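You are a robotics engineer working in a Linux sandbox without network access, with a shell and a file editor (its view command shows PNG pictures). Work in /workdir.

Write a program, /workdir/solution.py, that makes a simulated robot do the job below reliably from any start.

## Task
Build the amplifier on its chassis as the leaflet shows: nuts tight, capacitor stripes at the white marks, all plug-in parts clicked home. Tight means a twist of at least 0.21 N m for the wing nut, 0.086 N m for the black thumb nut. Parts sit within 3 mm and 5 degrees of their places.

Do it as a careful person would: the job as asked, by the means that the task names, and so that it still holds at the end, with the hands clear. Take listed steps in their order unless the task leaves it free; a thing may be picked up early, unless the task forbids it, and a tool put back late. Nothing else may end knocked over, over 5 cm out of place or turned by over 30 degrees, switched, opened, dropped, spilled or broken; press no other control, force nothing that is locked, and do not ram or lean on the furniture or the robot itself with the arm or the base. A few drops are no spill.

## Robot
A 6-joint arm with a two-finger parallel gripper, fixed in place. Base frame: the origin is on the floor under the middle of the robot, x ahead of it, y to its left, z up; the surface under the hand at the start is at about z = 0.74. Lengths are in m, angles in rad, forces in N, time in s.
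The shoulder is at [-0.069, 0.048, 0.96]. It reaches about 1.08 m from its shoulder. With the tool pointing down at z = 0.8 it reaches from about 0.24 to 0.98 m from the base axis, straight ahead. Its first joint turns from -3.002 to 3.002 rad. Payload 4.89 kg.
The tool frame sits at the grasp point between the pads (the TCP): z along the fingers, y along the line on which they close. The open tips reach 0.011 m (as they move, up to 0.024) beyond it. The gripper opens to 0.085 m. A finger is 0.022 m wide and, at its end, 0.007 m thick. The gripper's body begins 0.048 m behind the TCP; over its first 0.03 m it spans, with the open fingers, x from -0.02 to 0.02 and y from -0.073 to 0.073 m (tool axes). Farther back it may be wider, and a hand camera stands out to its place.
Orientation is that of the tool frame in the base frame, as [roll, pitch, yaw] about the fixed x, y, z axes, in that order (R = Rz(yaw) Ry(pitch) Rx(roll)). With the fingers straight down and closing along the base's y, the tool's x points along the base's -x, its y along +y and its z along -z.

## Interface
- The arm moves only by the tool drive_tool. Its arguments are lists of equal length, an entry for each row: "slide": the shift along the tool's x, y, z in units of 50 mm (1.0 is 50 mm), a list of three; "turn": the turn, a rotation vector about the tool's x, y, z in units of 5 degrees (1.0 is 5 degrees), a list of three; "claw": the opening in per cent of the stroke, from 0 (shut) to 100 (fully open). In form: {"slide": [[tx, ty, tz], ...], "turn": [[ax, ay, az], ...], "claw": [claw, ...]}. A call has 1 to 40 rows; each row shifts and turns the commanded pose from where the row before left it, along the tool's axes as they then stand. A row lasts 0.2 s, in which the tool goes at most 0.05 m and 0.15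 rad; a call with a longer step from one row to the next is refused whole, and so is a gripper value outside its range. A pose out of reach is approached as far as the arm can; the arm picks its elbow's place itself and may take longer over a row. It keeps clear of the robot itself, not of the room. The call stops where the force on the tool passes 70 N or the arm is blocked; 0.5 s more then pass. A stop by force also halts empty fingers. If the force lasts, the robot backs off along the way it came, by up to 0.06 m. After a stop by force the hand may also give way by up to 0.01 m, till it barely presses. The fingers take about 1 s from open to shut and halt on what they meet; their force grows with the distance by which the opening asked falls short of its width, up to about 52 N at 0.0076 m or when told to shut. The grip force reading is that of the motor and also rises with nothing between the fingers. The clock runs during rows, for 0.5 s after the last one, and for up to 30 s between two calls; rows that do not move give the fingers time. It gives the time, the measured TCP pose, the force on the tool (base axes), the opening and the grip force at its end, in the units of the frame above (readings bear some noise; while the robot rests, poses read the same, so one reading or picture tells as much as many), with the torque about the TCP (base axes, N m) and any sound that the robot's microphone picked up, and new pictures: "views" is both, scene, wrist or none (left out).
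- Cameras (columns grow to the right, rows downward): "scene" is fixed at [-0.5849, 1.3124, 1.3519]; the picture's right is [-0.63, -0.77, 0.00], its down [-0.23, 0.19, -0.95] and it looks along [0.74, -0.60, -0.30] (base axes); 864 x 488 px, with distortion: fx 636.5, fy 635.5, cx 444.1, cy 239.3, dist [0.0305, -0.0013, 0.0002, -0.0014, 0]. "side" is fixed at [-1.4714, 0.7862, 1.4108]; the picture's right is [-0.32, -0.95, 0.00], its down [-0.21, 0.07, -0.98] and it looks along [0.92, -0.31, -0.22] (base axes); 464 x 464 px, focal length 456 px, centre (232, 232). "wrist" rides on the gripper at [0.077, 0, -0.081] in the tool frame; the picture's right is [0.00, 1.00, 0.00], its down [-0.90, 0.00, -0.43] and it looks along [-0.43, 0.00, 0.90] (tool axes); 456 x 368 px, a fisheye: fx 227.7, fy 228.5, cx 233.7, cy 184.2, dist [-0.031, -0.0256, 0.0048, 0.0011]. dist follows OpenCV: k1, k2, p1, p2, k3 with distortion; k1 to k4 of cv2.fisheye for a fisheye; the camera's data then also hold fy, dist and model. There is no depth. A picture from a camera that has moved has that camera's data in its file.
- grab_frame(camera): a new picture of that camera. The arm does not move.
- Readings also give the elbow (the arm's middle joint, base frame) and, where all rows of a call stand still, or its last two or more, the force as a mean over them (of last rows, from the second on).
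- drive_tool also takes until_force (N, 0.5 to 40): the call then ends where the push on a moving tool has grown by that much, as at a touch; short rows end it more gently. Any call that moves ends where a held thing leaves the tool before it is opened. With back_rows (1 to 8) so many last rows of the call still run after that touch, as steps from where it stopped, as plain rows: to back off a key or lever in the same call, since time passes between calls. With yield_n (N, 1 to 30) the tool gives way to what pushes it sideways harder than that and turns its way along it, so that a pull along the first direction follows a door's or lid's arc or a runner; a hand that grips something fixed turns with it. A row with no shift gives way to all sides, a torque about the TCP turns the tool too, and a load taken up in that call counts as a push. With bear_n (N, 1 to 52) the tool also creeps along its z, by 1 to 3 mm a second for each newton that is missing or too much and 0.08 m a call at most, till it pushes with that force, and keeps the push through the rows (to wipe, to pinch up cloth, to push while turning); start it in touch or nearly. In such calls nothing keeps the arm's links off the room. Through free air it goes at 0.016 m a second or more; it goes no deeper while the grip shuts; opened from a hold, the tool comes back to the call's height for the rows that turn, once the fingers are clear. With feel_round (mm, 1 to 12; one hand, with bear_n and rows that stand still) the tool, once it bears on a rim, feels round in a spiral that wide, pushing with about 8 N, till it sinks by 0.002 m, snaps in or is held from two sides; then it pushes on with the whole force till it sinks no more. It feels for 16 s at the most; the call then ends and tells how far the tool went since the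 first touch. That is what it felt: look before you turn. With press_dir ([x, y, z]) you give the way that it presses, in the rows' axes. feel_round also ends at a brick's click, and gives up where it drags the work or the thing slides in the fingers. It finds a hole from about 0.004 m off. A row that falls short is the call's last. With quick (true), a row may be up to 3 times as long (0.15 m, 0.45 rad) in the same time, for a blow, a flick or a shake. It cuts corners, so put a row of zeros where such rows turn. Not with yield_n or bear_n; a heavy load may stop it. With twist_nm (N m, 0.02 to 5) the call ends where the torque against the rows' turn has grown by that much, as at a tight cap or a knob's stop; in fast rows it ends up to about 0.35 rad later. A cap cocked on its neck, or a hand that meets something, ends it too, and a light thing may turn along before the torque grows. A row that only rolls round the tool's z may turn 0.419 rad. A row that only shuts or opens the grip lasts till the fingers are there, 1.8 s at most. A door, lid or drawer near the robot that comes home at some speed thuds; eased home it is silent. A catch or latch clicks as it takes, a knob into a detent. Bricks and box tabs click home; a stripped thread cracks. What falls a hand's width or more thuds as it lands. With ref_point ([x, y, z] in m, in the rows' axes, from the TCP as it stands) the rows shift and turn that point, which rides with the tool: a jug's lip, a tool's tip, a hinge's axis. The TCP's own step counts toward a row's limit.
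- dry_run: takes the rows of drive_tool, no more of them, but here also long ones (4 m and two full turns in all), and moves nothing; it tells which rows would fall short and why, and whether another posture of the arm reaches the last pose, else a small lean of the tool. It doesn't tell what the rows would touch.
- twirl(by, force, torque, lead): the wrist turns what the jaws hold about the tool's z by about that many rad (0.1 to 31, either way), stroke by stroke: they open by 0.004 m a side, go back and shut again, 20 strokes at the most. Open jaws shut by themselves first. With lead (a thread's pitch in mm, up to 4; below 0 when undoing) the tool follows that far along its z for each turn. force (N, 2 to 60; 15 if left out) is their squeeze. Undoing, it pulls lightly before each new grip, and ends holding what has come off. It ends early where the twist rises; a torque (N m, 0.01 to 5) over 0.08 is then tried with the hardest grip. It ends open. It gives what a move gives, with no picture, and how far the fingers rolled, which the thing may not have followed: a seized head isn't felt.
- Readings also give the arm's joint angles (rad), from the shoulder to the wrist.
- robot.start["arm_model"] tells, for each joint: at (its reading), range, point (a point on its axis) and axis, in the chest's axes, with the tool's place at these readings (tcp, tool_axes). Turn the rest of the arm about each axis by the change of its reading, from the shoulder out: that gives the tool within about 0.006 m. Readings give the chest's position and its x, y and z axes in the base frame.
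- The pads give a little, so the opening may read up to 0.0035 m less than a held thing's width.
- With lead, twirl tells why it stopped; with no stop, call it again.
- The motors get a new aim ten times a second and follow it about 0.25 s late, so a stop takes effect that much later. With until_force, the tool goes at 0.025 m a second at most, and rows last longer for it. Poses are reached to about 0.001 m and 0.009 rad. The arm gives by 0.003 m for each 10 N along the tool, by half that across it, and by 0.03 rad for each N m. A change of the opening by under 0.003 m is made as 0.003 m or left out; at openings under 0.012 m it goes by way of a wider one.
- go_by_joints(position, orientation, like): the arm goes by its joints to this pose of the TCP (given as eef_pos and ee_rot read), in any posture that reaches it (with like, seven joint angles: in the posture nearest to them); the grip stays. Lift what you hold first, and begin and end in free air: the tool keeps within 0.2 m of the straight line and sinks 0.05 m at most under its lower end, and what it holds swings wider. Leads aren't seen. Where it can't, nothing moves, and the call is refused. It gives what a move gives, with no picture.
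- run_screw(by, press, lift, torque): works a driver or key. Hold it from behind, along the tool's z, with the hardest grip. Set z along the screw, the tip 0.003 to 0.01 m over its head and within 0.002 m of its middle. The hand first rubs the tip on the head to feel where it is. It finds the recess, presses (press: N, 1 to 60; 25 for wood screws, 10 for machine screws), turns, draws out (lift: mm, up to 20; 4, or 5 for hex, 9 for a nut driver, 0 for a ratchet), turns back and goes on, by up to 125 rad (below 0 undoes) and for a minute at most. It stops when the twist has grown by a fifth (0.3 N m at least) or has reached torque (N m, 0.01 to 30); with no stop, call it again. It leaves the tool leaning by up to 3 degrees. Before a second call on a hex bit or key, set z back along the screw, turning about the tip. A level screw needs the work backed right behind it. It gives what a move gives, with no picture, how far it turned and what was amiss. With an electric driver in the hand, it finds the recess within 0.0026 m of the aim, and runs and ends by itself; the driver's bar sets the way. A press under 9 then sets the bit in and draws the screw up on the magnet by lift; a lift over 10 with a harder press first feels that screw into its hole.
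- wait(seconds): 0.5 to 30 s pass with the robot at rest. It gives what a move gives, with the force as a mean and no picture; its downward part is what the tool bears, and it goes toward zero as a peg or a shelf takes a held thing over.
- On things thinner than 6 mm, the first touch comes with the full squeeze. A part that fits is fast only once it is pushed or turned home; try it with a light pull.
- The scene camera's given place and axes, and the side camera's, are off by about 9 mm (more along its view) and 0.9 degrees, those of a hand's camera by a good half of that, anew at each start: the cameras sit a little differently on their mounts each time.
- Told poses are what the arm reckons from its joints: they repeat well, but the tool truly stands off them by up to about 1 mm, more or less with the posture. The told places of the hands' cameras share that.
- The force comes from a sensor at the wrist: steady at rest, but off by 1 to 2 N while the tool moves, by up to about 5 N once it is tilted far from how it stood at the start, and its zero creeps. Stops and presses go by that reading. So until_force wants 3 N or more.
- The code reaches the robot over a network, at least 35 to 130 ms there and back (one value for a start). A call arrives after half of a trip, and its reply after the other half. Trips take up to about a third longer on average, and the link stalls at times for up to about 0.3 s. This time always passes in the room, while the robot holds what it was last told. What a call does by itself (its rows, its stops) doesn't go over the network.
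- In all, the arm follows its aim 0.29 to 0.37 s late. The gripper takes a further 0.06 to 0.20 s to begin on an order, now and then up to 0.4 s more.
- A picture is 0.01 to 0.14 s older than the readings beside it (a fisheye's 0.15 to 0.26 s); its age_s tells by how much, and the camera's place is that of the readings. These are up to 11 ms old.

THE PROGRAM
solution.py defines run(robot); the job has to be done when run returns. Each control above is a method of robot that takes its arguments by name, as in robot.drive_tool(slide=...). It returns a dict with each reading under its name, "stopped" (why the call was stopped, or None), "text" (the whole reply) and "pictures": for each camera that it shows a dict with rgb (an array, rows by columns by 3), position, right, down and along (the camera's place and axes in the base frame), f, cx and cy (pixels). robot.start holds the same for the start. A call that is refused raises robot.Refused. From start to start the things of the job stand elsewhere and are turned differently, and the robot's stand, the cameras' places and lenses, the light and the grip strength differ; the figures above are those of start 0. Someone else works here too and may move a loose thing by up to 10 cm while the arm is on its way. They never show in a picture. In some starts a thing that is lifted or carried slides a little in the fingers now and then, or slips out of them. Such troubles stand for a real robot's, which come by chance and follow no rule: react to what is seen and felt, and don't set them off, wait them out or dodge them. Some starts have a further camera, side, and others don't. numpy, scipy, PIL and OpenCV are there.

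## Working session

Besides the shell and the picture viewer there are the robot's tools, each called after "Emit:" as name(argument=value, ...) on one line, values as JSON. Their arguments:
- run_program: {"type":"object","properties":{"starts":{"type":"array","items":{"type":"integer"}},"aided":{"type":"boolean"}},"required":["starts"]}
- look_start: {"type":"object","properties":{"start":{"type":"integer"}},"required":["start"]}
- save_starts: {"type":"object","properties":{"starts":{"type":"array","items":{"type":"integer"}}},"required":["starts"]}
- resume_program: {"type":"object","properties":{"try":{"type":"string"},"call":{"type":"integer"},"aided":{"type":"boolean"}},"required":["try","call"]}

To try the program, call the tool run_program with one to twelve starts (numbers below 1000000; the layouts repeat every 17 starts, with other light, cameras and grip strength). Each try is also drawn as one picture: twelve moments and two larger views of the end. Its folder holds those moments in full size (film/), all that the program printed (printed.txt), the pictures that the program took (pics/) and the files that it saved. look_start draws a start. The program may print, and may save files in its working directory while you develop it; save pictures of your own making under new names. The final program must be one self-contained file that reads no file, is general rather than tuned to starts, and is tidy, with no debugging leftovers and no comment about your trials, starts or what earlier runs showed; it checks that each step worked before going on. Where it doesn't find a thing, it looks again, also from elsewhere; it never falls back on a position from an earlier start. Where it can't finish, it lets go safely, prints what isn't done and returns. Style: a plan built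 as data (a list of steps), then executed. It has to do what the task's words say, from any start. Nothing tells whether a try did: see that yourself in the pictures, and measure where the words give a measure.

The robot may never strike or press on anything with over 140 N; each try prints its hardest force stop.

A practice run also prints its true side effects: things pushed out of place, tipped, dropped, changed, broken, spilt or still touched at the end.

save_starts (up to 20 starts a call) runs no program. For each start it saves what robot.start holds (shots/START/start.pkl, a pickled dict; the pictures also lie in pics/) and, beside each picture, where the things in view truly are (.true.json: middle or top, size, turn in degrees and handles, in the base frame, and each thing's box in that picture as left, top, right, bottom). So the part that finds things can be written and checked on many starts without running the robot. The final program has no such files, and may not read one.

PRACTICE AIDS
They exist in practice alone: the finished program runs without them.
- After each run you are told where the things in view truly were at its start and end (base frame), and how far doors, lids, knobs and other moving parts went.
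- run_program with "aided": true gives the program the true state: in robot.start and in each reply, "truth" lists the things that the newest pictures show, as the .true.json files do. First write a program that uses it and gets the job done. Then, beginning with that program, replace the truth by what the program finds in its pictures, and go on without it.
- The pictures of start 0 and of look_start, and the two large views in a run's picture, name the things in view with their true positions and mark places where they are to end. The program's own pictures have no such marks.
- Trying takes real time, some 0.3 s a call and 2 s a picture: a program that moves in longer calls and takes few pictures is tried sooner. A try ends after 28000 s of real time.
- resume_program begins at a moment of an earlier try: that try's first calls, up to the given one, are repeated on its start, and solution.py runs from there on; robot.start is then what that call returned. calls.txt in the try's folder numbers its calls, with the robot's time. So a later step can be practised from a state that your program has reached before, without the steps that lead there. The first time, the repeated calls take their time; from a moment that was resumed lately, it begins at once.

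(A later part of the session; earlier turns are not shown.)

```bash
cd /workdir && cat src/p75*.py
```

```text
# ---------------------------------------------------------------- finding things

# Places of the camera in the chassis's frame: (x, y) for a survey of the bench round it, for a
# closer sweep and for the assembly; (x, y, height, yaw, lean) for finding how it sits on the hand.
SURVEY = [(-0.4, -0.15), (-0.15, -0.17), (0.1, -0.17), (0.35, -0.17), (0.55, -0.15),
          (0.5, 0.08), (0.3, 0.08), (0, 0.02), (-0.35, 0.05)]
SWEEP = [(side * x, y) for side, y in ((1, -0.25), (-1, -0.08), (1, 0.1)) for x in np.linspace(-0.6, 0.6, 8)]
OVER_ASSEMBLY = [(-0.09, -0.05), (0.07, -0.05)]
GAUGING = [(0, -0.05, 0.2, 0, 0), (0.1, 0, 0.17, 1.5, 0), (-0.1, 0, 0.17, -1.5, 0),
           (0, -0.16, 0.15, 0, 0.5), (0.024, 0.018, 0.19, 2.2, -0.3), (-0.024, 0.018, 0.19, -2.2, -0.3)]
BIG = [BOARD, PAD, DISC, RING, COVER, CONTROL, CARD, CAPACITOR, CARD_RACK]
SMALL = [RELAY, FUSE, WING_NUT, THUMB_NUT, ORANGE_KNOB, GREY_KNOB]
SIGHT = np.array([-0.35, 0, 0.937])


def camera_at(point, yaw, lean=0.0):
    """The pose of the tool that puts its camera at a point."""
    tool = pointing_down((0, 0, 0), yaw, lean)
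    return shift(*point - carry(tool, place_of(CAMERA_IN_TOOL))) @ tool


class Scout:
    """Looks for things with the hand camera and enters them in the world.

    fall is where the hand was when it lost a part, as long as that part is not picked up again.
    A fallen part shows against earlier views: records of the assembly, and those of the stock.
    """

    def __init__(self, pilot, counts):
        self.pilot, self.counts = pilot, counts
        self.arm, self.world, self.planner = pilot.arm, pilot.world, pilot.planner
        self.chassis = None
        self.fall, self.records, self.stock = None, [], []

    def take_stock(self):
        self.pilot.go([above(self.arm.aim, max(0, HIGH - self.arm.aim[2, 3]))])
        overview = self.find_chassis()
        self.stock = self.survey(SURVEY, 0.33)
        views = self.stock + [overview]
        self.map_bench(views)
        self.gauge_lens(overview)
        self.map_bench(views)
        for kinds in [[kind] for kind in BIG] + [SMALL]:
            self.enter(views, kinds)
        self.enter_stand()

    def enter_stand(self):
        """The stand is as pale as the bench, but the two parts on its posts tell where it is."""
        posts = [thing.middle for thing in self.world.things
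                 if thing.kind in (PAD, DISC) and thing.middle[2] > self.world.level + 0.01]
        if len(posts) == 2 and abs(length(posts[1] - posts[0]) - 0.085) < 0.006:
            place = shift(*np.mean(posts, 0)[:2], self.world.level)
            self.world.add(Thing(STAND, place @ turn(heading(posts[1] - posts[0]) * Z)))

    def within_reach(self, tool):
        """The tool's pose, drawn towards the robot as far as needed; None if that does not help."""
        inward = np.r_[unit(self.arm.kinematics.base[:2] - tool[:2, 3]), 0]
        for step in np.arange(0, 0.3, 0.015):
            if self.planner.view_posture(shift(*step * inward) @ tool) is not None:
                return shift(*step * inward) @ tool
        return None

    def find_chassis(self):
        """Looks round from high up, and returns a view from over the chassis."""
        for out, bearing in itertools.product((0.42, 0.62), (35, -15, 80, -60, 120, -105, 160, -150)):
            place = self.arm.kinematics.base + out * turn(bearing * DEG * Z)[:3, 0]
            tool = self.within_reach(camera_at(np.r_[place[:2], HIGH + 0.08], bearing * DEG))
            guess = None if tool is None else chassis_guess(self.pilot.look_from(tool))
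            if guess is None:
                continue
            yaw = heading(place_of(guess))
            tool = self.within_reach(camera_at(place_of(guess) + turn(yaw * Z)[:3, :3] @ (-0.08, 0, 0.4), yaw))
            view = self.pilot.look_from(tool)
            guess = chassis_guess(view)
            if guess is not None:
                pose, score = fit_chassis(view, guess)
                if score > 0.1:
                    self.chassis = Thing(CHASSIS, pose, fitted=True)
                    return view
        raise Setback('the chassis is not to be seen')

    def survey(self, stations, height, yaw=0.0):
        """Views from those of some stations that the arm can get to."""
        frame, views = self.chassis.pose, []
        for x, y in stations:
            tool = self.within_reach(camera_at(carry(frame, (x, y, height)), heading(frame[:3, 1]) + yaw))
            if tool is not None and self.pilot.can_reach(tool):
                views.append(self.pilot.look_from(tool))
        return views

    def record_assembly(self):
        if self.fall is None:
            self.records = self.survey(OVER_ASSEMBLY, 0.2)

    def lose_track(self, thing):
        """Notes that a part may have moved or toppled where it was left."""
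        thing.fell, self.fall = True, thing.middle

    def revisit(self, earlier_views):
        views = []
        for earlier in earlier_views:
            if self.pilot.can_reach(earlier.tool):
                views.append(self.pilot.look_from(earlier.tool))
                views[-1].earlier = earlier
        return views

    def map_bench(self, views):
        relief = Relief(views, self.chassis.pose)
        leaflet = relief.leaflet()
        self.world.take_relief(relief)
        self.world.things = []
        self.world.add(self.chassis)
        if leaflet is not None:
            self.world.add(Thing(LEAFLET, leaflet))

    def gauge_lens(self, overview):
        views, frame = [overview], self.chassis.pose
        for x, y, height, yaw, lean in GAUGING:
            for more in (0, 0.03, 0.06, 0.09):
                tool = camera_at(carry(frame, (x, y, height + more)), heading(frame[:3, 1]) + yaw, lean)
                if self.planner.view_posture(tool) is not None:
                    views.append(self.pilot.look_from(tool))
                    break
        self.chassis.pose, = fit_lens(self.arm.lens, [(views, CHASSIS.solids, frame)])

    def enter(self, views, kinds):
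        """Enters the likeliest sightings of some kinds, as many of each as are still missing."""
        def free(point, margin=0.002):
            return (self.world.relief.at(self.world.relief.bench, point)
                    and length(point - self.chassis.middle) < 0.75
                    and not any(length((thing.middle - point)[:2]) < 0.008 if thing.doubted
                                else thing.covers(point, margin)
                                for thing in self.world.things if thing.kind not in (CARD_RACK, STAND)))

        around = [(CHASSIS.solids, self.chassis.pose)]
        found = [Thing(kind, pose, likeness=likeness) for kind in kinds for rest in kind.rests
                 for likeness, pose in sightings(views, kind, self.world.level + rest, free, around)]
        for thing in sorted(found, key=lambda thing: -thing.likeness):
            known = sum(other.kind is thing.kind and not other.doubted for other in self.world.things)
            if thing.likeness > 0.25 and known < self.counts.get(thing.kind, 1) and free(thing.middle, 0.004):
                self.world.things = [other for other in self.world.things
                                     if not (other.doubted and other.covers(thing.middle, 0.01))]
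                self.world.add(thing)

    def suspects(self, views, kind):
        """What looks like a part that fell, be it on the bench or on other things; best first."""
        others = [thing for thing in self.world.things if not thing.doubted]
        scene, found = [(thing.kind.solids, thing.pose) for thing in others], []
        built = [(thing.kind.solids, thing.pose) for thing in others if thing.fitted]
        decks = [(deck, level) for deck, level in self.world.decks() if deck.covers(self.fall, 0.2)]
        for deck, level in [(None, self.world.level), *decks]:
            def wanted(point):
                if deck:
                    return deck.covers(point, 0.5 * kind.radius)
                return self.world.relief.at(self.world.relief.bench, point) and not self.chassis.covers(point, 0)

            def hints(view, *sought):
                if view.earlier is None:
                    return [point for point in patches(view, *sought)
                            if not any(thing.covers(point, 0) for thing in others)]
                return changes(view, *sought, () if view.earlier in self.records else built)

            for _, pose in sightings(views, kind, level, wanted, scene, hints, kind.stances + kind.tumbles)[:8]:
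                judges = best_views(views, kind.middle_at(pose), 3)
                if judges:
                    merit, _ = borne_out(judges, kind, pose, ASKEW, scene)
                    likeness = merit - length((place_of(pose) - self.fall)[:2])
                    found.append(Thing(kind, pose, likeness=likeness, handled=True, fell=True))
        seen = [other for other in others if other.kind is kind]
        for thing in sorted(found, key=lambda thing: -thing.likeness):
            if all(length((other.middle - thing.middle)[:2]) > 0.6 * kind.radius for other in seen):
                seen.append(thing)
                yield thing

    def look_closely(self, thing, lean, yaw=None):
        """A close view of a thing with about this lean, and heading if one is given; or None."""
        point, options = thing.middle, []
        roll = self.arm.reply['joint angles'][-1]
        distance = 0.165 + 0.5 * max(0, thing.kind.radius - 0.03)
        for towards, tilt, more in itertools.product(np.arange(24) * 15 * DEG, (0, 0.25, 0.5, 0.75), (0, 0.05)):
            tool = pointing_down((0, 0, 0), towards, tilt)
            eye = point - (distance + more) * tool[:3, :3] @ SIGHT
            tool = camera_at(eye, towards, tilt)
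            angles = self.planner.view_posture(tool)
            if angles is not None:
                line = point + np.outer(np.arange(0.02, 0.12, 0.008), unit(eye - point))
                hidden = self.world.room(line, 0.006, [thing]).min() < 0
                astray = 0.1 * abs(angles[5] - roll) if yaw is None else abs(wrapped(towards - yaw))
                cost = 2 * abs(tilt - lean) + 10 * more + astray + 0.04 * angles[5] ** 2 + 2 * hidden
                options.append((cost, tool))
        for _, tool in sorted(options, key=lambda option: option[0])[:12]:
            if self.pilot.can_reach(tool):
                return self.pilot.look_from(tool)
        return None

    def identify(self, thing, views):
        """Corrects a thing's kind and pose by what views show in its place, and sets its merit."""
        around, found = self.world.scene(thing.middle, [thing]), []
        for kind in SMALL if thing.kind in SMALL and not thing.handled else [thing.kind]:
            for rest, stance in itertools.product(kind.rests, kind.stances):
                likeness, pose = recognise(views, kind, thing.middle, self.world.level + rest, 0.008, around, [stance])
                pose, fit = fit_pose(views, kind.solids, pose, around=around)
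                found.append((likeness + fit, fit, kind, pose))
        thing.merit, fit, thing.kind, thing.pose = max(found, key=lambda option: option[0])
        if len(views) > 1:
            askew, better = fit_pose(views, thing.kind.solids, thing.pose, ASKEW, around, WIDE_TO_FINE)
            thing.merit += max(0, better - fit - 0.15)
            if better > fit + 0.3 and length(as_six(inverse(thing.pose) @ askew)[3:]) > 6 * DEG:
                thing.pose = askew

    def locate(self, thing, views):
        """Finds how a fallen part lies, be it on or against something else, and sets its merit."""
        kind, point = thing.kind, thing.middle
        around = self.world.scene(point, [thing])
        merit, pose = borne_out(views, kind, thing.pose, ASKEW, around)
        found = [(merit - 0.15, pose)]
        levels = [level for deck, level in self.world.decks()
                  if deck is not thing and deck.covers(point, kind.radius)]
        if not self.chassis.covers(point, -kind.radius):
            levels.append(self.world.level)
        stable = kind.stances + kind.tumbles
        for stances in (stable, tumbled(kind))[:len(views)]:
            guesses = [recognise(views, kind, point, level, 0.006 + 0.3 * kind.radius, around, [stance])
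                       for stance, level in itertools.product(stances, levels)]
            for _, guess in sorted(guesses, key=lambda guess: -guess[0])[:10]:
                if stances is stable:
                    found.append(borne_out(views, kind, guess, ON_LEVEL, around))
                if len(views) > 1:
                    merit, pose = borne_out(views, kind, guess, ASKEW, around)
                    found.append((merit - 0.15, pose))
            thing.merit, thing.pose = max(found, key=lambda option: option[0])
            if thing.merit > kind.sure + 0.45:
                break

    def refit(self, thing, views):
        """Refines the pose of a thing that is known well."""
        around = self.world.scene(thing.middle, [thing])
        if thing.kind is CAPACITOR:
            thing.pose = by_stripe(views, thing.pose)
        thing.pose, _ = fit_pose(views, thing.kind.solids, thing.pose, around=around)
        if thing.kind is CAPACITOR:
            thing.pose = by_stripe(views, thing.pose)

    def examine(self, thing):
        """Looks at a thing from above and aslant, and returns the views."""
        kind, pose, views = thing.kind, thing.pose, [self.look_closely(thing, 0)]
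        if views[0] is None:
            thing.merit = 0.0
            return []
        judge = self.locate if thing.fell else self.identify
        judge(thing, views)
        yaw = heading(thing.middle - views[0].eye) + math.copysign(1.5, self.arm.reply['joint angles'][-1])
        if abs(thing.pose[2, 2]) < 0.5 and kind.cylinder and (kind is CAPACITOR or thing.fell):
            yaw = heading(thing.pose[:3, 2])
        views += filter(None, [self.look_closely(thing, 0.5, yaw + more) for more in (0, math.pi)])
        judge(thing, views)
        if thing.kind is CAPACITOR:
            self.refit(thing, views)
        if not thing.doubted:
            self.refit_neighbours(thing, views)
        elif not thing.fell:
            if thing.merit < 0.6 * thing.kind.sure:
                thing.kind, thing.pose = kind, pose
            if all(paints_at(view, thing.middle) == BENCH for view in views):
                self.world.things.remove(thing)
            self.enter(views, [kind])
        return views

    def refit_neighbours(self, thing, views):
        for other in self.world.things:
            if (other is not thing and not other.fitted and other.kind is not LEAFLET
                    and other.covers(thing.middle, thing.kind.radius + 0.035)):
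                pose, fit = fit_pose(views, other.kind.solids, other.pose, ON_LEVEL,
                                     self.world.scene(other.middle, [other]), WIDE_TO_FINE)
                if fit > 0.15:
                    other.pose = pose

    def searches(self):
        """Sets of views, ever more thorough."""
        if self.fall is None:
            yield self.survey(SURVEY, 0.3, 0.5)
        else:
            nearest = sorted(self.stock, key=lambda view: length(view.eye - self.fall))
            yield self.revisit(nearest[:3] + self.records)
            yield self.revisit(nearest[3:])
        yield self.survey(SWEEP, 0.22)

    def candidates(self, kind):
        """What may be a part of this kind: things that are known, then what searches turn up."""
        def known(wanted):
            while things := [thing for thing in self.world.things if not thing.fitted and wanted(thing)]:
                yield max(things, key=lambda thing: thing.likeness)

        def own(thing):
            return thing.kind is kind and not thing.doubted

        def mistakable(thing):
            return kind in SMALL and thing.kind in SMALL and thing.merit is None

        yield from itertools.islice(known(own), 6)
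        for views in self.searches():
            for _ in range(2):
                self.enter(views, [kind])
                yield from itertools.islice(known(own), 2)
            yield from known(mistakable)

    def fallen_candidates(self, kind):
        """What may be the part that fell: what was last taken for it, then what searches turn up."""
        yield from [thing for thing in self.world.things if thing.fell and not thing.fitted]
        for views in self.searches():
            yield from itertools.islice(self.suspects(views, kind), 3)

    def confirm(self, thing, kind, share=1.0):
        """Close views of a thing, if they bear out its kind with a share of the usual merit."""
        self.world.things = [thing] + [other for other in self.world.things if other is not thing
                                       and (other.fitted or not (other.fell and thing.fell))]
        views = self.examine(thing)
        return views if thing.kind is kind and thing.merit >= share * kind.sure else None

    def find(self, kind):
        """A loose part of this kind that close views bear out, and those views."""
        tried = []
        for thing in self.candidates(kind) if self.fall is None else self.fallen_candidates(kind):
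            if views := self.confirm(thing, kind):
                return thing, views
            tried += [thing] * (thing.kind is kind)
        for thing in sorted(tried, key=lambda thing: -thing.merit)[:1]:
            if views := self.confirm(thing, kind, 0.6):
                return thing, views
        raise Setback(f'no {kind.name} is to be seen')
```

```bash
cd /workdir && cat src/p80*.py src/p90*.py
```

```text
# ---------------------------------------------------------------- handling parts

STIFFNESS = 3000
# How far a part is expected to sit from where it was gripped, and how far it may slide (tool axes).
IN_HAND = (0.0015, 0.0005, 0.0005, 0.004, 0.005, 0.01)
SLIDING = (0.005, 0.0005, 0.005, 0.02, 0.25, 0.02)


class Handler:
    """Takes parts up, lowers them by feel and lets them go."""

    def __init__(self, pilot, scout):
        self.pilot, self.scout = pilot, scout
        self.arm, self.world, self.planner = pilot.arm, pilot.world, pilot.planner
        self.move = None
        self.unloaded = 0.0

    @property
    def held_pose(self):
        return self.arm.pose @ inverse(self.pilot.hold)

    @property
    def push(self):
        return self.arm.force[2] - self.unloaded

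    @property
    def snapped(self):
        return 'snap' in self.arm.heard

    def holds(self):
        width = self.move.width
        return max(0.0012, width - 0.004) < self.arm.gap < width + 0.002 and not self.arm.lost

    def fetch(self, kind, goal, leans):
        """Takes a part so that it can go to a goal, if need be after turning or moving it."""
        for _ in range(6):
            thing, views = self.scout.find(kind)
            for stops in (0, 1, 2) if self.scout.fall is None or kind is BOARD else (1, 2, 0):
                if move := self.planner.route(thing, goal, leans, stops):
                    break
            anyhow = move is None
            move = move or self.planner.way_out(thing)
            if move is None:
                raise Setback(f'there is no room to grip the {kind.name}')
            self.take(thing, move, views)
            if not stops:
                return
            self.set_down(move.goal)
            if anyhow:
                self.scout.lose_track(thing)
        raise Setback(f'the {kind.name} cannot be taken so that it fits')

    def take(self, thing, move, views):
        thing.pose, self.move = move.source, move
        self.pilot.travel(above(thing.pose @ move.hold, HOVER), move.opening)
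        last = self.arm.look()
        self.scout.refit(thing, views + [last])
        fit = Edges(last, thing.kind.solids, thing.pose, self.world.scene(thing.middle, [thing])).score()
        if fit < -0.4 or length(as_six(inverse(move.source) @ thing.pose)[3:]) > 20 * DEG:
            raise Setback(f'the {thing.kind.name} does not lie as it did')
        tool = thing.pose @ move.hold
        self.pilot.go([above(tool, HOVER)])
        if not (self.pilot.go_warily(above(tool, 0.004)) and self.arm.follow([tool], pace=0.002, rest=2)):
            raise Setback(f'the fingers met something over the {thing.kind.name}')
        # The pads centre and square the part; along them, it stays where it was.
        hold = move.hold @ nudge(as_six(inverse(tool) @ self.arm.pose) * (1, 0, 1, 0, 1, 0))
        self.arm.grip(move.width - thing.kind.squeeze)
        self.arm.follow([], rest=3, loaded=True)
        if not self.holds():
            self.arm.grip(move.opening)
            raise Setback(f'the fingers did not close on the {thing.kind.name}')
        unloaded = self.arm.force[2]
        self.pilot.go([above(self.arm.aim, 0.004)], pace=0.002, rest=3, loaded=True)
        if unloaded - self.arm.force[2] > 8:
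            self.arm.follow([tool], pace=0.002, rest=1)
            self.arm.grip(move.opening)
            raise Setback(f'the {thing.kind.name} does not come up')
        self.world.things.remove(thing)
        self.pilot.held, self.pilot.hold = thing, hold
        thing.handled, self.scout.fall = True, None
        self.pilot.go([above(self.arm.aim, HOVER)], pace=0.02, rest=1)

    def measure_hold(self, view):
        """Corrects the hold by a view, and returns the part's pose."""
        part, axes = self.pilot.held, view.tool[:3, :3]
        if not self.holds():
            raise Setback(f'the {part.kind.name} has left the fingers')
        expected = view.tool @ inverse(self.pilot.hold)
        around = self.world.scene(place_of(expected), within=0.15)
        pose, fit = fit_pose([view], part.kind.solids, expected, IN_HAND, around, axes=axes)
        slid, better = fit_pose([view], part.kind.solids, expected, SLIDING, around, WIDE_TO_FINE, axes)
        before, after = (view.pixels(carry(either, part.kind.corners)) for either in (pose, slid))
        if better > fit + 0.25 and lengths(after - before).max() > 2:
            self.pilot.hold = inverse(slid) @ view.tool
            raise Setback(f'the {part.kind.name} has slid in the fingers')
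        self.pilot.hold = inverse(pose) @ view.tool
        return pose

    def sink(self, depth, limit, step):
        """Goes down in steps till a snap or a push over the limit, or for a depth through free air."""
        self.arm.follow([], rest=3)
        self.unloaded, self.arm.heard = self.arm.force[2], ''
        floor = self.arm.pose[2, 3] - depth
        for _ in range(int((depth + 2 * limit / STIFFNESS) / step) + 3):
            self.pilot.go([above(self.arm.aim, -step)], rest=3, loaded=True)
            if self.snapped or self.push > limit or self.arm.pose[2, 3] < floor:
                break

    def ease(self):
        """Takes all but a light touch off what the hand presses on."""
        for _ in range(3):
            if self.push > 5:
                self.arm.follow([above(self.arm.aim, (self.push - 3) / STIFFNESS)], pace=0.004, rest=3, loaded=True)

    def feel_round(self, force):
        """Rubs the held part on the rim that it rests on, till it drops in."""
        self.ease()
        self.arm.follow([], rest=1, bear_n=force, feel_round=3, press_dir=(-self.arm.aim[2, :3]).tolist())
        self.arm.follow([], rest=3, loaded=True)

    def withdraw(self):
        self.pilot.go([above(self.arm.aim, 0.004)], pace=0.002)
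        self.pilot.go([above(self.arm.aim, HOVER)], pace=0.02, rest=1)

    def let_go(self):
        """Releases the held part where it is, and returns it."""
        self.ease()
        part = self.pilot.held
        part.pose, part.likeness, part.merit = self.held_pose, 2.0, None
        self.arm.grip(self.move.opening)
        self.pilot.held = None
        self.world.add(part)
        self.withdraw()
        return part

    def set_down(self, pose):
        tool = pose @ self.pilot.hold
        self.pilot.travel(above(tool, HOVER))
        if self.pilot.go_warily(above(tool, 0.005)):
            self.sink(0.008, 2, 0.001)
        else:
            self.unloaded = self.arm.force[2]
        self.let_go()

    def press(self, part, top, limit, step, rubs=()):
        """Presses with the shut finger tips on a part whose top is to come to a point, till it snaps.

        If it does not, the tips drag it by each of some shifts.
        """
        tool, rolls, room = self.planner.rolls_over(top, 0, part)
        best = (np.minimum(room, 0.003) - 0.0002 * np.abs(rolls)).argmax()
        if room[best] < 0:
            raise Setback(f'there is no room to press the {part.kind.name}')
        proud = max(0, part.kind.highest(part.pose) - top[2]) + 0.003
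        tool = above(tool @ turn(rolls[best] * Z), proud)
        self.pilot.travel(above(tool, 0.025), 0.0)
        self.arm.grip(0)
        self.pilot.go_warily(tool)
        self.sink(proud + 0.002, limit, step)
        for rub in rubs:
            if not self.snapped:
                self.pilot.go([shift(*rub) @ self.arm.aim], pace=0.001, rest=3, loaded=True)
        self.ease()
        self.withdraw()
        if not self.snapped:
            self.scout.lose_track(part)
            raise Setback(f'the {part.kind.name} does not click home')

    def recover(self):
        """Gets the hand clear after a setback, and puts back what it still holds."""
        empty = self.arm.lost or self.arm.gap < self.arm.claw / 100 * STROKE + 0.0015
        if self.pilot.held and empty:
            self.pilot.held, self.scout.fall = None, place_of(self.arm.pose)
        lifted = above(self.arm.aim, 0.06)
        free = self.arm.kinematics.joints(lifted) is None or self.pilot.go_warily(lifted, 14)
        if self.pilot.held and free:
            self.set_down(self.move.source)
        elif self.pilot.held:
            self.unloaded = self.arm.force[2]
            self.let_go()
# ---------------------------------------------------------------- fitting parts

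PITCH = 0.8 * MM
# Pushes (N): by the pads' friction, with the open tips on a part's ledge, and with the shut tips.
PUSH_IN_GRIP, PUSH_ON_LEDGE, PUSH_WITH_TIPS = 31, 46, 50


@dataclass
class Wrench:
    """How the fingers turn a nut: their gap on it, shut on it and clear of it, the height of their
    tips over its base, and the twist to reach (N m), which is well over what counts as tight."""
    width: float
    squeeze: float
    opening: float
    height: float
    twist: float


WRENCHES = {WING_NUT: Wrench(0.0035, 0.0, 0.039, 0.0105, 0.32),
            THUMB_NUT: Wrench(0.0156, 0.006, 0.0205, 0.013, 0.12)}


@dataclass
class Step:
    """A part goes to a seat in the frame of a base. Heights over the seat (mm): at entry, it would
    meet a rim if it were off; at rest, it comes to bear if it is not."""
    name: str
    method: str
    kind: Kind
    base: Kind
    seat: np.ndarray
    entry: float
    rest: float = 0.0
    lean: float = 0.02


class Builder:
    """Carries out steps. Each method ends with the part fitted, or raises a Setback."""

    def __init__(self, robot, plan):
        counts = {step.kind: sum(other.kind is step.kind for other in plan) for step in plan}
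        self.pilot = Pilot(robot)
        self.scout = Scout(self.pilot, counts)
        self.handler = Handler(self.pilot, self.scout)
        self.arm, self.world, self.planner = self.pilot.arm, self.pilot.world, self.pilot.planner

    def do(self, step):
        base = self.world.fitted(step.base)
        self.scout.record_assembly()
        self.handler.fetch(step.kind, above(base.pose @ step.seat, step.rest * MM), (0, step.lean))
        part, seat = self.pilot.held, inverse(base.pose) @ above(self.handler.move.goal, -step.rest * MM)
        getattr(self, step.method)(step, base, seat)
        if step.kind is not WING_NUT:
            part.pose = base.pose @ seat
        part.fitted = True

    def line_up(self, step, base, seat):
        """Holds the part over its seat and measures both in one picture. Returns the seat's pose."""
        self.pilot.travel(above(base.pose @ seat @ self.pilot.hold, max(step.entry + 5, 20) * MM))
        self.arm.follow([], rest=1)
        view = self.arm.look()
        held = (step.kind.solids, self.handler.measure_hold(view))
        pose, fit = fit_pose([view], base.kind.solids, base.pose,
                             around=[held, *self.world.scene(base.middle, [base], 0.2)])
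        if fit < 0:
            raise Setback(f'the {base.kind.name} is not where it was')
        self.world.move_assembly(base, pose)
        self.arm.go_exactly(above(base.pose @ seat @ self.pilot.hold, (step.entry + 2) * MM))
        return base.pose @ seat

    def height_over(self, goal):
        """How high the held part is over its goal, in millimetres."""
        return (self.handler.held_pose[2, 3] - goal[2, 3]) / MM

    def bring_in(self, step, base, seat):
        """Lowers the held part over its bolt or pins, till it rests."""
        goal, highest = self.line_up(step, base, seat), step.rest + min(3.0, 0.55 * (step.entry - step.rest))
        self.handler.sink((step.entry - step.rest + 6) * MM, 4, 0.002)
        if highest < self.height_over(goal) < step.entry + 1.5:
            self.handler.feel_round(8)
        if not step.rest - 3 < self.height_over(goal) < highest:
            raise Setback(f'the {step.kind.name} stopped {self.height_over(goal):.1f} mm over its seat')
        return goal

    def lay(self, step, base, seat):
        self.bring_in(step, base, seat)
        self.handler.let_go()

    def plug(self, step, base, seat):
        """Pushes a part in. Only one that has passed its socket's rim gets more than a grip's push."""
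        goal, handler = self.line_up(step, base, seat), self.handler

        def on_rim():
            return not handler.snapped and self.height_over(goal) > step.entry - 2.5

        handler.sink((step.entry + 3) * MM, PUSH_IN_GRIP, 0.002)
        if on_rim():
            handler.feel_round(PUSH_IN_GRIP)
        handler.ease()
        if on_rim() or not handler.snapped and self.height_over(goal) < -1:
            raise Setback(f'the {step.kind.name} stopped {self.height_over(goal):.1f} mm over its seat')
        if step.kind is CONTROL and not handler.snapped:
            handler.sink(0.003, PUSH_ON_LEDGE, 0.002)
            if not handler.snapped:
                raise Setback('the control board does not click home')
        part = handler.let_go()
        if not handler.snapped:
            handler.press(part, np.r_[goal[:2, 3], step.kind.highest(goal)], PUSH_WITH_TIPS, 0.002)

    def clip_in(self, step, base, seat):
        """Lays a fuse on its clips and presses it in. One that lies on an end stop is rubbed off it."""
        goal = self.line_up(step, base, seat)
        self.handler.sink((step.entry + 2 - step.rest) * MM, 1.5, 0.001)
        fuse, top = self.handler.let_go(), np.r_[FUSE.middle_at(goal)[:2], FUSE.highest(goal)]
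        rubs = np.outer((2, -4, 5, -6, 3), goal[:3, 2]) * MM
        self.handler.press(fuse, top, 20, 0.001, rubs)

    def screw_on(self, step, base, seat):
        goal = self.bring_in(step, base, seat)
        nut = self.handler.let_go()
        nut.pose[2, 3] = goal[2, 3]
        wrench, thread = WRENCHES[nut.kind], step.rest * MM / PITCH * math.tau
        turned, tight = self.tighten(nut, wrench, thread)
        self.arm.grip(wrench.opening)
        self.handler.withdraw()
        if not tight or turned < 0.7 * thread:
            trouble = Setback if turned < 1 else Impasse
            raise trouble(f'the {nut.kind.name} is not home and tight after {turned / math.tau:.1f} turns')

    def stroke(self, nut, wrench):
        """The tool's pose on the seated nut, and the widest span of rolls, half a turn at most."""
        tips = place_of(nut.pose) + (wrench.height + tip_depth(wrench.width) - tip_depth(wrench.opening)) * Z
        tool, rolls, room = self.planner.rolls_over(tips, wrench.opening, nut)
        spans = [(rolls[first], rolls[last]) for first, last in itertools.combinations(range(len(rolls)), 2)
                 if rolls[last] - rolls[first] < math.pi + 0.01 and room[first:last + 1].min() > 0]
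        if not spans:
            raise Setback(f'there is no room to turn the {nut.kind.name}')
        return tool, *max(spans, key=lambda span: span[1] - span[0] - 0.01 * abs(span[0] + span[1]))

    def tighten(self, nut, wrench, thread):
        """Turns a nut down a thread (rad) by strokes. Returns how far it went and whether it is tight.

        A quick stroke ends where the twist rises. That takes the load off, so the twist is then
        built up again in small steps, till it lasts, or has often peaked far over its mark.
        """
        arm, (tool, first, last) = self.arm, self.stroke(nut, wrench)

        def roll_of(pose):
            return heading((inverse(tool) @ pose)[:3, 0])

        def on_nut():
            return above(tool, max(0, thread - turned) * PITCH / math.tau) @ turn(roll * Z)

        def rolled(angle):
            return [arm.aim @ turn(angle * part * Z) for part in (0.5, 1)]

        roll = first + (roll_of(nut.pose) - first) % math.pi * (nut.kind is WING_NUT)
        turned, wary, peaks = 0.0, 0, 0
        self.pilot.travel(above(on_nut(), 0.03), wrench.opening)
        if not self.pilot.go_warily(on_nut()):
            return turned, False
        slack = arm.steady_twist()
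        arm.grip(wrench.squeeze)
        for _ in range(250):
            if abs(arm.gap - wrench.width) > 0.003 or turned > 1.6 * thread:
                break
            if wary:
                arm.follow(rolled(min(last - roll, 0.08))[1:], rest=1, loaded=True)
            else:
                arm.follow(rolled(last - roll), pace=0.12, rest=1, loaded=True, twist_nm=wrench.twist)
            turned, roll = turned + roll_of(arm.pose) - roll, roll_of(arm.pose)
            nut.pose = nut.pose @ turn((roll_of(nut.pose) - roll) * Z)
            snug = 'torque' in (arm.stopped or '') or arm.twist - slack > 0.55 * wrench.twist
            if wary and arm.twist - slack > 1.5 * wrench.twist:
                peaks += 1
                if peaks > 5 or arm.steady_twist() - slack > wrench.twist:
                    return turned, True
            wary = 4 if snug else max(0, wary - 1)
            if roll > last - 0.03:
                arm.grip(wrench.opening)
                back, roll = first - roll, first
                if not arm.follow([*rolled(back), on_nut()], pace=0.12):
                    break
                arm.grip(wrench.squeeze)
        return turned, False

    def attempt(self, action, *arguments, times=6):
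        """Repeats an action that meets with setbacks, and returns whether it came off."""
        for _ in range(times):
            try:
                action(*arguments)
                return True
            except Setback as setback:
                print(f'Setback: {setback}.')
            except Impasse as impasse:
                print(f'Giving up: {impasse}.')
                return False
            for _ in range(3):
                try:
                    self.handler.recover()
                    break
                except Setback as setback:
                    print(f'Setback while clearing up: {setback}.')
            else:
                return False
        return False

    def leave(self):
        """Lets go of what may still be held, as low as can be, and takes the hand clear."""
        if self.pilot.held:
            self.pilot.go_warily(above(self.arm.aim, self.world.level - self.arm.aim[2, 3]))
            self.arm.grip(self.handler.move.opening)
        self.arm.follow([above(self.arm.aim, max(0, HIGH - 0.06 - self.arm.aim[2, 3]))], pace=0.02, rest=2)


# ---------------------------------------------------------------- the job, as the leaflet shows it

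def at(x, y, z, stance=UPRIGHT):
    return shift(x * MM, y * MM, z * MM) @ stance


PLAN = [
    Step('rubber pad on the bolt', 'lay', PAD, CHASSIS, at(BOLT_X, 0, 8), entry=45, rest=2),
    Step('ring transformer on the pad', 'lay', RING, CHASSIS, at(BOLT_X, 0, 12), entry=41),
    Step('clamp disc on the transformer', 'lay', DISC, CHASSIS, at(BOLT_X, 0, 42), entry=11),
    Step('wing nut', 'screw_on', WING_NUT, CHASSIS, at(BOLT_X, 0, 46), entry=7.3, rest=5),
    Step('main board on the studs', 'lay', BOARD, CHASSIS, at(BOARD_X, 0, 20), entry=9, lean=LEAN_LIMIT),
    Step('back thumb nut', 'screw_on', THUMB_NUT, CHASSIS, at(BOARD_X - 96, 61, 22), entry=7.3, rest=5),
    Step('front thumb nut', 'screw_on', THUMB_NUT, CHASSIS, at(BOARD_X + 96, -61, 22), entry=7.3, rest=5),
    Step('back fuse', 'clip_in', FUSE, BOARD, at(-50, -19, 12.2, X_UP), entry=4.5, rest=2.6),
    Step('front fuse', 'clip_in', FUSE, BOARD, at(-50, -41, 12.2, X_UP), entry=4.5, rest=2.6),
    Step('relay', 'plug', RELAY, BOARD, at(-66, 28, 2), entry=6),
    Step('fuse cover', 'plug', COVER, BOARD, at(-66, -30, 2.5), entry=10),
    Step('back capacitor', 'plug', CAPACITOR, BOARD, at(-15, 40, 2.5), entry=8.5),
    Step('front capacitor', 'plug', CAPACITOR, BOARD, at(-15, -40, 2.5), entry=8.5),
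    Step('left amplifier card', 'plug', CARD, BOARD, at(30, 30, 2.5), entry=8.5, lean=LEAN_LIMIT),
    Step('right amplifier card', 'plug', CARD, BOARD, at(68, 30, 2.5), entry=8.5, lean=LEAN_LIMIT),
    Step('control board', 'plug', CONTROL, BOARD, at(46, -34, 2.5), entry=5),
    Step('left grey knob', 'plug', GREY_KNOB, CONTROL, at(POTS[0], 0, 21.3), entry=10),
    Step('middle grey knob', 'plug', GREY_KNOB, CONTROL, at(POTS[1], 0, 21.3), entry=10),
    Step('orange knob', 'plug', ORANGE_KNOB, CONTROL, at(POTS[2], 0, 21.3), entry=10),
]


def run(robot):
    builder, left = Builder(robot, PLAN), list(PLAN)
    if builder.attempt(builder.scout.take_stock, times=2):
        while left and builder.attempt(builder.do, left[0]):
            print(f'Done: {left.pop(0).name}.')
    builder.leave()
    print('Not done: ' + ', '.join(step.name for step in left) + '.' if left else 'The amplifier is built.')
```

```bash
cd /workdir && cat dev/job.py dev/drops.py dev/ed.py dev/st.py dev/build.py; cat dev/x_wing.py; ls runs | tail -30
```

```text
"""dev wrapper: logs, overlays, states for resuming"""
import lib, io, traceback, builtins
from lib import *
S=G(dict(seen={},n=0,clock=0,truth=[],fits=[],b=None,k=0,t0=time.time(),hook=None,drop=False,pdrop=0,drops={},rng=np.random.default_rng()))
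def log(*a): open('log.txt','a').write(f'{S.n} '+' '.join(str(x) for x in a)+'\n')
def r1(x,k=1): return np.round(np.array(x,float)*k,1).tolist()
class Proxy:
    def __init__(s,r): s.r=r; s.start=r.start; s.Refused=r.Refused
    def __getattr__(s,name):
        def call(**k):
            drop=name=='drive_tool' and S.drop and len(k['claw'])>=7
            if drop:
                n=len(k['claw']); i=int(S.rng.integers(0,max(1,n-5))); S.drop=False; k['claw']=(k['claw'][:i]+[min(100,S.b.handler.move.opening/STROKE*100+30)]*40)[:min(n,i+7)]
                for a in ('slide','turn'): k[a]=k[a][:len(k['claw'])]
            S.n+=1; o=getattr(s.r,name)(**k)
            if drop or 'left the tool' in (o.get('stopped') or ''): S.seen={}
            if drop: o['stopped']='TEST DROP: the held thing left the tool'
            S.clock=o.get('clock',S.clock)
            if name=='grab_frame': S.truth=o.get('truth',[]); S.pic=S.n; S.seen.update({(u['name'],*np.round(u['centre'],2)):u for u in S.truth})
            if o.get('stopped') and 'twist_nm' not in k: log('  stop:',o['stopped'][:60],r1(o['ft_force']),o['finger_gap'])
            if o.get('heard'): log('  heard:',o['heard'])
            return o
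        return call
_fit=lib.fit_pose
def fit_pose_(views,solids,pose,leeway=ON_LEVEL,around=(),*a,**k):
    if k.get('strict'): return _fit(views,solids,pose,leeway,around,*a,**k)
    P,f=_fit(views,solids,pose,leeway,around,*a,**k); S.fits.append((views,solids,pose,P,f,around)); del S.fits[:-5]; return P,f
lib.fit_pose=fit_pose_
def draw(name,views,solids,P,around):
    try: cv2.imwrite(f'o{S.n:04d}_{name.replace(" ","")}.jpg',np.hstack([overlay(v,solids,P,around,size=300,label=f'{S.n} {name}') for v in views]))
    except Exception as e: log('draw',e)
def vs_truth(t):
    c=[u for u in S.truth if length(np.array(u['centre'])-t.middle)<.025]
    if not c: return ''
    u=min(c,key=lambda u:length(np.array(u['centre'])-t.middle)); return f"| true {u['name'][-9:]} d{r1(t.middle-u['centre'],1e3)} tilt {u['tilt']}"+(f" dyaw {(heading(t.pose[:3,0])/DEG-u['yaw']+180)%360-180:.1f}" if t.kind is CAPACITOR and u['tilt']<9 else '')
def wrap(cls,name):
    def deco(f):
        old=getattr(cls,name); setattr(cls,name,lambda s,*a,**k:f(old,s,*a,**k))
    return deco
def inch(s,p): return r1(carry(inverse(S.b.scout.chassis.pose),p),1e3)
@wrap(Pilot,'travel')
def _(old,s,*a,**k):
    if s.held and S.pdrop and not S.drops.get(S.left) and S.rng.random()<S.pdrop: S.drop=True
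    armed=S.drop
    try: return old(s,*a,**k)
    finally:
        if armed and not S.drop: S.drops[S.left]=1
        S.drop=False
@wrap(Arm,'look')
def _(old,s):
    v=old(s); v.name=str(S.n); open('views.txt','a').write(f'{S.n} {v.gap}\n'); return v
@wrap(Scout,'take_stock')
def _(old,s):
    old(s); pickle.dump(s.arm.lens,open('lens.pkl','wb')); log('stock',round(time.time()-S.t0),'s level',r1(s.world.level-.74,1e3),'mount',r1(as_six(s.arm.lens.error),1e3),[(t.kind.name[:7],round(float(t.likeness),2)) for t in s.world.things])
@wrap(Scout,'examine')
def _(old,s,t):
    k,m,p0=t.kind,t.middle,t.pose; V=old(s,t)
    if t.fell: P_(open(f'ex{S.n:04d}.pkl','wb')).dump((S.b,V,t,p0,list(S.truth)))
    log(f' examine {k.name}->{t.kind.name} merit {t.merit:.2f} at',inch(s,t.middle),'moved',r1(t.middle-m,1e3),'z',r1(t.pose[2,:3]),'DOUBT'*bool(t.doubted),vs_truth(t))
    draw('ex '+t.kind.name,V,t.kind.solids,t.pose,s.world.scene(t.middle,[t])); return V
@wrap(Scout,'enter')
def _(old,s,views,kinds):
    before=list(s.world.things); t0=time.time(); old(s,views,kinds)
    if S.k: log(' enter',len(views),'views',kinds[0].name,[(round(float(t.likeness),2),inch(s,t.middle)) for t in s.world.things if t not in before],f'{time.time()-t0:.0f}s')
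@wrap(Scout,'revisit')
def _(old,s,e):
    V=old(s,e); log('  FALL at',inch(s,s.fall),'truly',[(inch(s,np.array(u['centre'])),u['tilt']) for u in S.seen.values() if TRUE.get(u['name']) is PLAN[S.left].kind])
    P_(open(f"fall{S.n:04d}.pkl","wb")).dump((S.b,V,PLAN[S.left].kind,list(S.seen.values()))); return V
View.__getstate__=lambda s:{**s.__dict__,'images':{},'paints':None}
@wrap(Handler,'take')
def _(old,s,t,m,views):
    log(f' take cost {m.cost:.2f} lean {lean_of(m.source@m.hold)/DEG:.0f}/{lean_of(m.goal@m.hold)/DEG:.0f} w{m.width*1e3:.0f} tip',r1(carry(m.hold,[0,0,tip_depth(m.width)]),1e3)); old(s,t,m,views)
    V,so,P0,P,f,ar=S.fits[-1]; log('   hover',r1(t.kind.middle_at(P)-t.kind.middle_at(P0),1e3),f'{f:.2f} last {Edges(V[-1],so,P,ar).score():.2f} gap',s.arm.gap,'F',r1(s.arm.force))
@wrap(Handler,'measure_hold')
def _(old,s,v):
    S.fits.clear()
    try: return old(s,v)
    finally:
        k=s.pilot.held.kind; txt=[]
        for V,so,P0,P,f,ar in S.fits:
            R=v.tool[:3,:3].T; txt+=[r1(R@(k.middle_at(P)-k.middle_at(P0)),1e3),r1(R@as_six(P@inverse(P0))[3:],1/DEG),f'{f:.2f}']
        if S.fits: draw('hold '+k.name,V,so,S.fits[0][3],ar); log('  hold',*txt,vs_truth(Thing(k,S.fits[0][3])))
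@wrap(Builder,'line_up')
def _(old,s,step,base,seat):
    try:
        S.goal=g=old(s,step,base,seat); e=inverse(g)@s.handler.held_pose; log('  lined up: off',r1((step.kind.middle_at(s.handler.held_pose)-step.kind.middle_at(g))@base.pose[:3,:3],1e3)[:2],r1(as_six(e)[3:],1e3)); return g
    finally:
        V,so,P0,P,f,ar=S.fits[-1] if S.fits else [None]*6
        if so is base.kind.solids: log('  base',r1((place_of(P@seat)-place_of(P0@seat))@P[:3,:3],1e3),f'{f:.2f}'); draw('base',V,so,P,ar)
@wrap(Handler,'sink')
def _(old,s,depth,limit,step):
    L=[]; go=s.pilot.go; z0=s.arm.pose[2,3]
    def go_(*a,**k):
        go(*a,**k); h=(s.held_pose[2,3]-S.goal[2,3]) if s.pilot.held and limit!=2 else s.arm.pose[2,3]-z0
        L.append(f'{h*1e3:.1f}:{s.push:.0f}'+('*' if s.snapped else ''))
    s.pilot.go=go_
    try: old(s,depth,limit,step)
    finally: del s.pilot.go; log('  sink',' '.join(L[-14:]),'F',r1(s.arm.force))
@wrap(Handler,'feel_round')
def _(old,s,f):
    p=s.held_pose; old(s,f); log('  FEEL',r1((place_of(s.held_pose)-place_of(p))@S.b.scout.chassis.pose[:3,:3],1e3),f'h {(s.held_pose[2,3]-S.goal[2,3])*1e3:.1f} push {s.push:.0f}','snap'*s.snapped)
@wrap(Handler,'press')
def _(old,s,*a):
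    log('  PRESS'); r=old(s,*a); log('  pressed',r); return r
@wrap(Builder,'stroke')
def _(old,s,*a):
    r=old(s,*a); log('  span',r1(r[1:],1/DEG)); return r
@wrap(Builder,'tighten')
def _(old,s,*a):
    T=[]; st=s.arm.steady_twist; s.arm.steady_twist=lambda:(T.append(st()),T[-1])[1]; r=None
    L=[]; fo=s.arm.follow
    def fo_(p,**k):
        ok=fo(p,**k)
        if p and k.get('loaded'): L.append(f"{'Q' if 'twist_nm' in k else ''}{s.arm.twist:.2f}{'' if ok else '!' if 'torque' in s.arm.stopped else '?'}")
        return ok
    s.arm.follow=fo_
    try: r=old(s,*a); return r
    finally: del s.arm.steady_twist,s.arm.follow; log('  strokes',len(L),' '.join(L[-24:]),'F',r1(s.arm.force)); log('  turned',r and (round(r[0],1),r[1]),'twists',np.round(T,2).tolist()[-16:],len(T),'gap',s.arm.gap)
class P_(pickle.Pickler):
    def persistent_id(s,o):
        if isinstance(o,Kind): return o.name
        if isinstance(o,Proxy) or (callable(o) and getattr(o,'__name__','')=='take_'): return 'robot'
def dump(b):
    P_(open(f'st{S.n:04d}.pkl','wb')).dump((b,S.n,S.k,S.left))
@wrap(Builder,'do')
def _(old,s,step):
    S.k+=1; S.left=PLAN.index(step); dump(s); log(f'== {step.name} clock {S.clock:.0f} real {time.time()-S.t0:.0f}'); return old(s,step)
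def print_(*a):
    t=' '.join(map(str,a))
    if not t.startswith('Done'): log('!!',t); builtins.print(S.n,t.replace('Setback: ','')[:80])
lib.print=print_
def run(robot,state=None,upto=None):
    proxy=Proxy(robot); left=list(PLAN)
    try:
        if state:
            class U(pickle.Unpickler):
                def persistent_load(s,i): return proxy if i=='robot' else KINDS[i]
            b,S.n,S.k,first=U(open(state,'rb')).load(); S.b=b; left=left[first:upto]; ok=True; b.scout.__dict__.setdefault('records',[])
        else: S.b=b=Builder(proxy,PLAN); ok=b.attempt(b.scout.take_stock,times=2); left=left[:upto]
        if S.hook: S.hook(b)
        while ok and left and b.attempt(b.do,left[0]): left.pop(0)
        if not left and upto: S.left=upto; dump(b); return
        b.leave(); print_('left:',len(left),left[0].name if left else '','real',round(time.time()-S.t0))
        if not left:
            v=b.pilot.look_from(b.scout.within_reach(camera_at(carry(b.scout.chassis.pose,(0,-.07,.25)),heading(b.scout.chassis.pose[:3,1])))); cv2.imwrite('final.png',v.raw[...,::-1])
    except Exception: print_('CRASH'); builtins.print(traceback.format_exc()[-700:]); log(traceback.format_exc())
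from job import *
def run(robot,order=None):
    proxy=Proxy(robot); S.b=b=Builder(proxy,PLAN)
    if not b.attempt(b.scout.take_stock,times=2): return
    C=b.scout.chassis.pose; bases={CHASSIS:C,BOARD:C@PLAN[4].seat}; bases[CONTROL]=bases[BOARD]@PLAN[15].seat
    res=[]
    for i in order or [*S.rng.permutation([16,18,10,15,13,11,9,7,5,3,2,1,0]),4]:
        if time.time()-S.t0>4500: break
        step=PLAN[i]; S.left=int(i); S.k+=1; S.drops={}; S.pdrop=1; goal=above(bases[step.base]@step.seat,step.rest*MM); log(f'== {step.name} real {time.time()-S.t0:.0f}')
        try:
            b.scout.record_assembly()
            def first():
                if b.scout.fall is not None: return
                b.handler.fetch(step.kind,goal,(0,step.lean)); b.pilot.travel(above(b.handler.move.goal@b.pilot.hold,.06)); b.handler.set_down(b.handler.move.source)
            b.attempt(first,times=2); S.pdrop=0
            if b.scout.fall is None: res.append('-'); continue
            take=b.handler.take
            class Done(Exception): pass
            def take_(t,m,v):
                if length(t.kind.middle_at(m.goal)-t.kind.middle_at(goal))<.003: raise Done()
                return take(t,m,v)
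            b.handler.take=take_
            try: ok=b.attempt(b.handler.fetch,step.kind,goal,(0,step.lean),times=2)
            except Done: ok=True
            finally: del b.handler.take
            log('RESULT',step.kind.name,ok); res.append('+' if ok else step.kind.name)
        except Exception:
            log('CRASH',traceback.format_exc()); res.append('CRASH'); b.leave(); b.pilot.held=None
        b.scout.fall=None
        for t in b.world.things:
            t.fell=False
    builtins.print(res)
import lib as _l
_l.print=lambda *a: log('!!',*a)
def sub(f,a,b):
    f='/workdir/src/'+[n for n in __import__('os').listdir('/workdir/src') if n.startswith(f)][0] if f[0]=='p' else f
    s=open(f).read(); assert s.count(a)==1,(f,a,s.count(a)); open(f,'w').write(s.replace(a,b))
def between(f,a,z,b):
    f='/workdir/src/'+[n for n in __import__('os').listdir('/workdir/src') if n.startswith(f)][0] if f[0]=='p' else f
    s=open(f).read(); assert s.count(a)==1,(f,a,s.count(a)); i=s.index(a); j=s.index(z,i) if z else len(s); open(f,'w').write(s[:i]+b+s[j:])
from lib import *
def state(path):
    class U(pickle.Unpickler):
        def persistent_load(s,i): return None if i=='robot' else KINDS[i]
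    b=U(open(path,'rb')).load()[0]; b.scout.__dict__.setdefault('records',[]); return b
import glob,re
def views_of(r):
    lens=pickle.load(open(r+'lens.pkl','rb')); L=[l.split() for l in open(r+'views.txt')]
    F=sorted(glob.glob(r+'pics/*_wrist.png'),key=lambda f:int(f.split('/')[-1].split('_')[0]))[1:]
    assert len(F)>=len(L),(len(F),len(L))
    return {int(n):(f,float(g)) for (n,g),f in zip(L,F)},lens
def show(m): return None if m is None else f'c{m.cost:.2f} {lean_of(m.source@m.hold)/DEG:.0f}/{lean_of(m.goal@m.hold)/DEG:.0f} w{m.width*1e3:.0f} tip {np.round(carry(m.hold,[0,0,tip_depth(m.width)])*1e3,1).tolist()}'
import glob
parts=[open(f).read().strip('\n') for f in sorted(glob.glob('/workdir/src/p*.py'))]
open('/workdir/solution.py','w').write('\n\n\n'.join(parts)+'\n')
from job import *
def load(robot,state):
    proxy=Proxy(robot)
    class U(pickle.Unpickler):
        def persistent_load(s,i): return proxy if i=='robot' else KINDS[i]
    b,S.n,S.k,S.left=U(open(state,'rb')).load(); S.b=b; return b
def tool_for(b,pose,slope,lean,zc,depth,width,sign):
    a=unit(pose[:3,2]*(1,1,0)); c0=unit(pose[:3,0]*(1,1,0)); up=math.copysign(1,pose[2,0])
    c=c0*math.cos(slope)+Z*up*math.sin(slope); down=np.cross(a,c); down*=-np.sign(down[2])
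    z=down*math.cos(lean)-a*math.sin(lean); T=np.eye(4); T[:3,:3]=np.array([np.cross(sign*c,z),sign*c,z]).T
    T[:3,3]=carry(pose,(0,0,zc))
    tool=T@shift(0,0,-tip_depth(width)); low=carry(tool,finger_points(width)[:,:3])[:,2].min()
    d=(low-(b.world.level-depth))/-down[2]
    return shift(*down*d)@tool
def run(robot,state,trials):
    b=load(robot,state); H=b.handler; out=[]
    for slope,lean,zc,depth,squeeze,end in trials:
        try:
            b.scout.fall=None
            t=next(t for t in b.world.things if t.kind is WING_NUT); t.fell=True; t.merit=None; V=b.scout.examine(t)
            if abs(t.pose[2,2])>.9:
                out.append('upright'); spot,free=next(b.planner.spots(t,t.middle))
                st=turn(75*DEG*X); m=b.planner.moves(t,b.planner.resting_places(t,st,spot,free))[0]; H.take(t,m,V); H.set_down(m.goal); t.fell=True; V=b.scout.examine(t)
            if abs(t.pose[2,2])>.3: out.append(f'odd {t.pose[2,:3].round(2)}'); break
            WING_NUT.squeeze=squeeze; opts=[]
            for sign in (1,-1):
                tool=tool_for(b,t.pose,slope*DEG,lean*DEG,zc*MM,depth*MM,.032,sign); c=b.planner.posture_cost(tool,[t])
                if c is None: continue
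                hold=inverse(t.pose)@tool
                if end is None: opts.append((c,hold,t.pose)); continue
                spot,free=next(b.planner.spots(t,t.middle))
                for yaw in range(0,360,15):
                    G=turn(yaw*DEG*Z)@STRAIGHT_DOWN
                    for L in (end,-end):
                        P=G@turn(L*DEG*Y)@inverse(hold)
                        if P[2,2]>.5:
                            P=WING_NUT.resting(P,spot,b.world.level); c2=b.planner.posture_cost(P@hold,[t])
                            if c2 is not None: opts.append((c+c2,hold,P))
            if not opts: out.append('none'); continue
            c,hold,goal=min(opts,key=lambda o:o[0]); log('TRIAL',slope,lean,zc,depth,squeeze,end,'goal z',goal[2,:3].round(2))
            H.take(t,Move(c,hold,.032,.039,t.pose,goal),V); gap=b.arm.gap
            H.set_down(goal); out.append(f'{slope}/{lean}/{depth}/{squeeze}/{end} OK {gap}')
        except Setback as e:
            out.append(f'{slope}/{lean}/{depth}/{squeeze}/{end} '+str(e)[:30]); H.recover()
            if not any(t.kind is WING_NUT for t in b.world.things): b.world.things.append(t)
        except Exception: out.append(traceback.format_exc()[-400:]); break
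    builtins.print('\n'.join(out))
044_start61
045_start62
045_start63
045_start64
045_start65
045_start66
045_start67
045_start68
045_start69
045_start70
045_start71
045_start72
045_start73
046_start75
046_start76
046_start77
047_start75
048_start78
048_start79
048_start80
048_start81
048_start82
048_start83
048_start84
048_start85
048_start86
048_start87
048_start89
048_start93
049_start84
```

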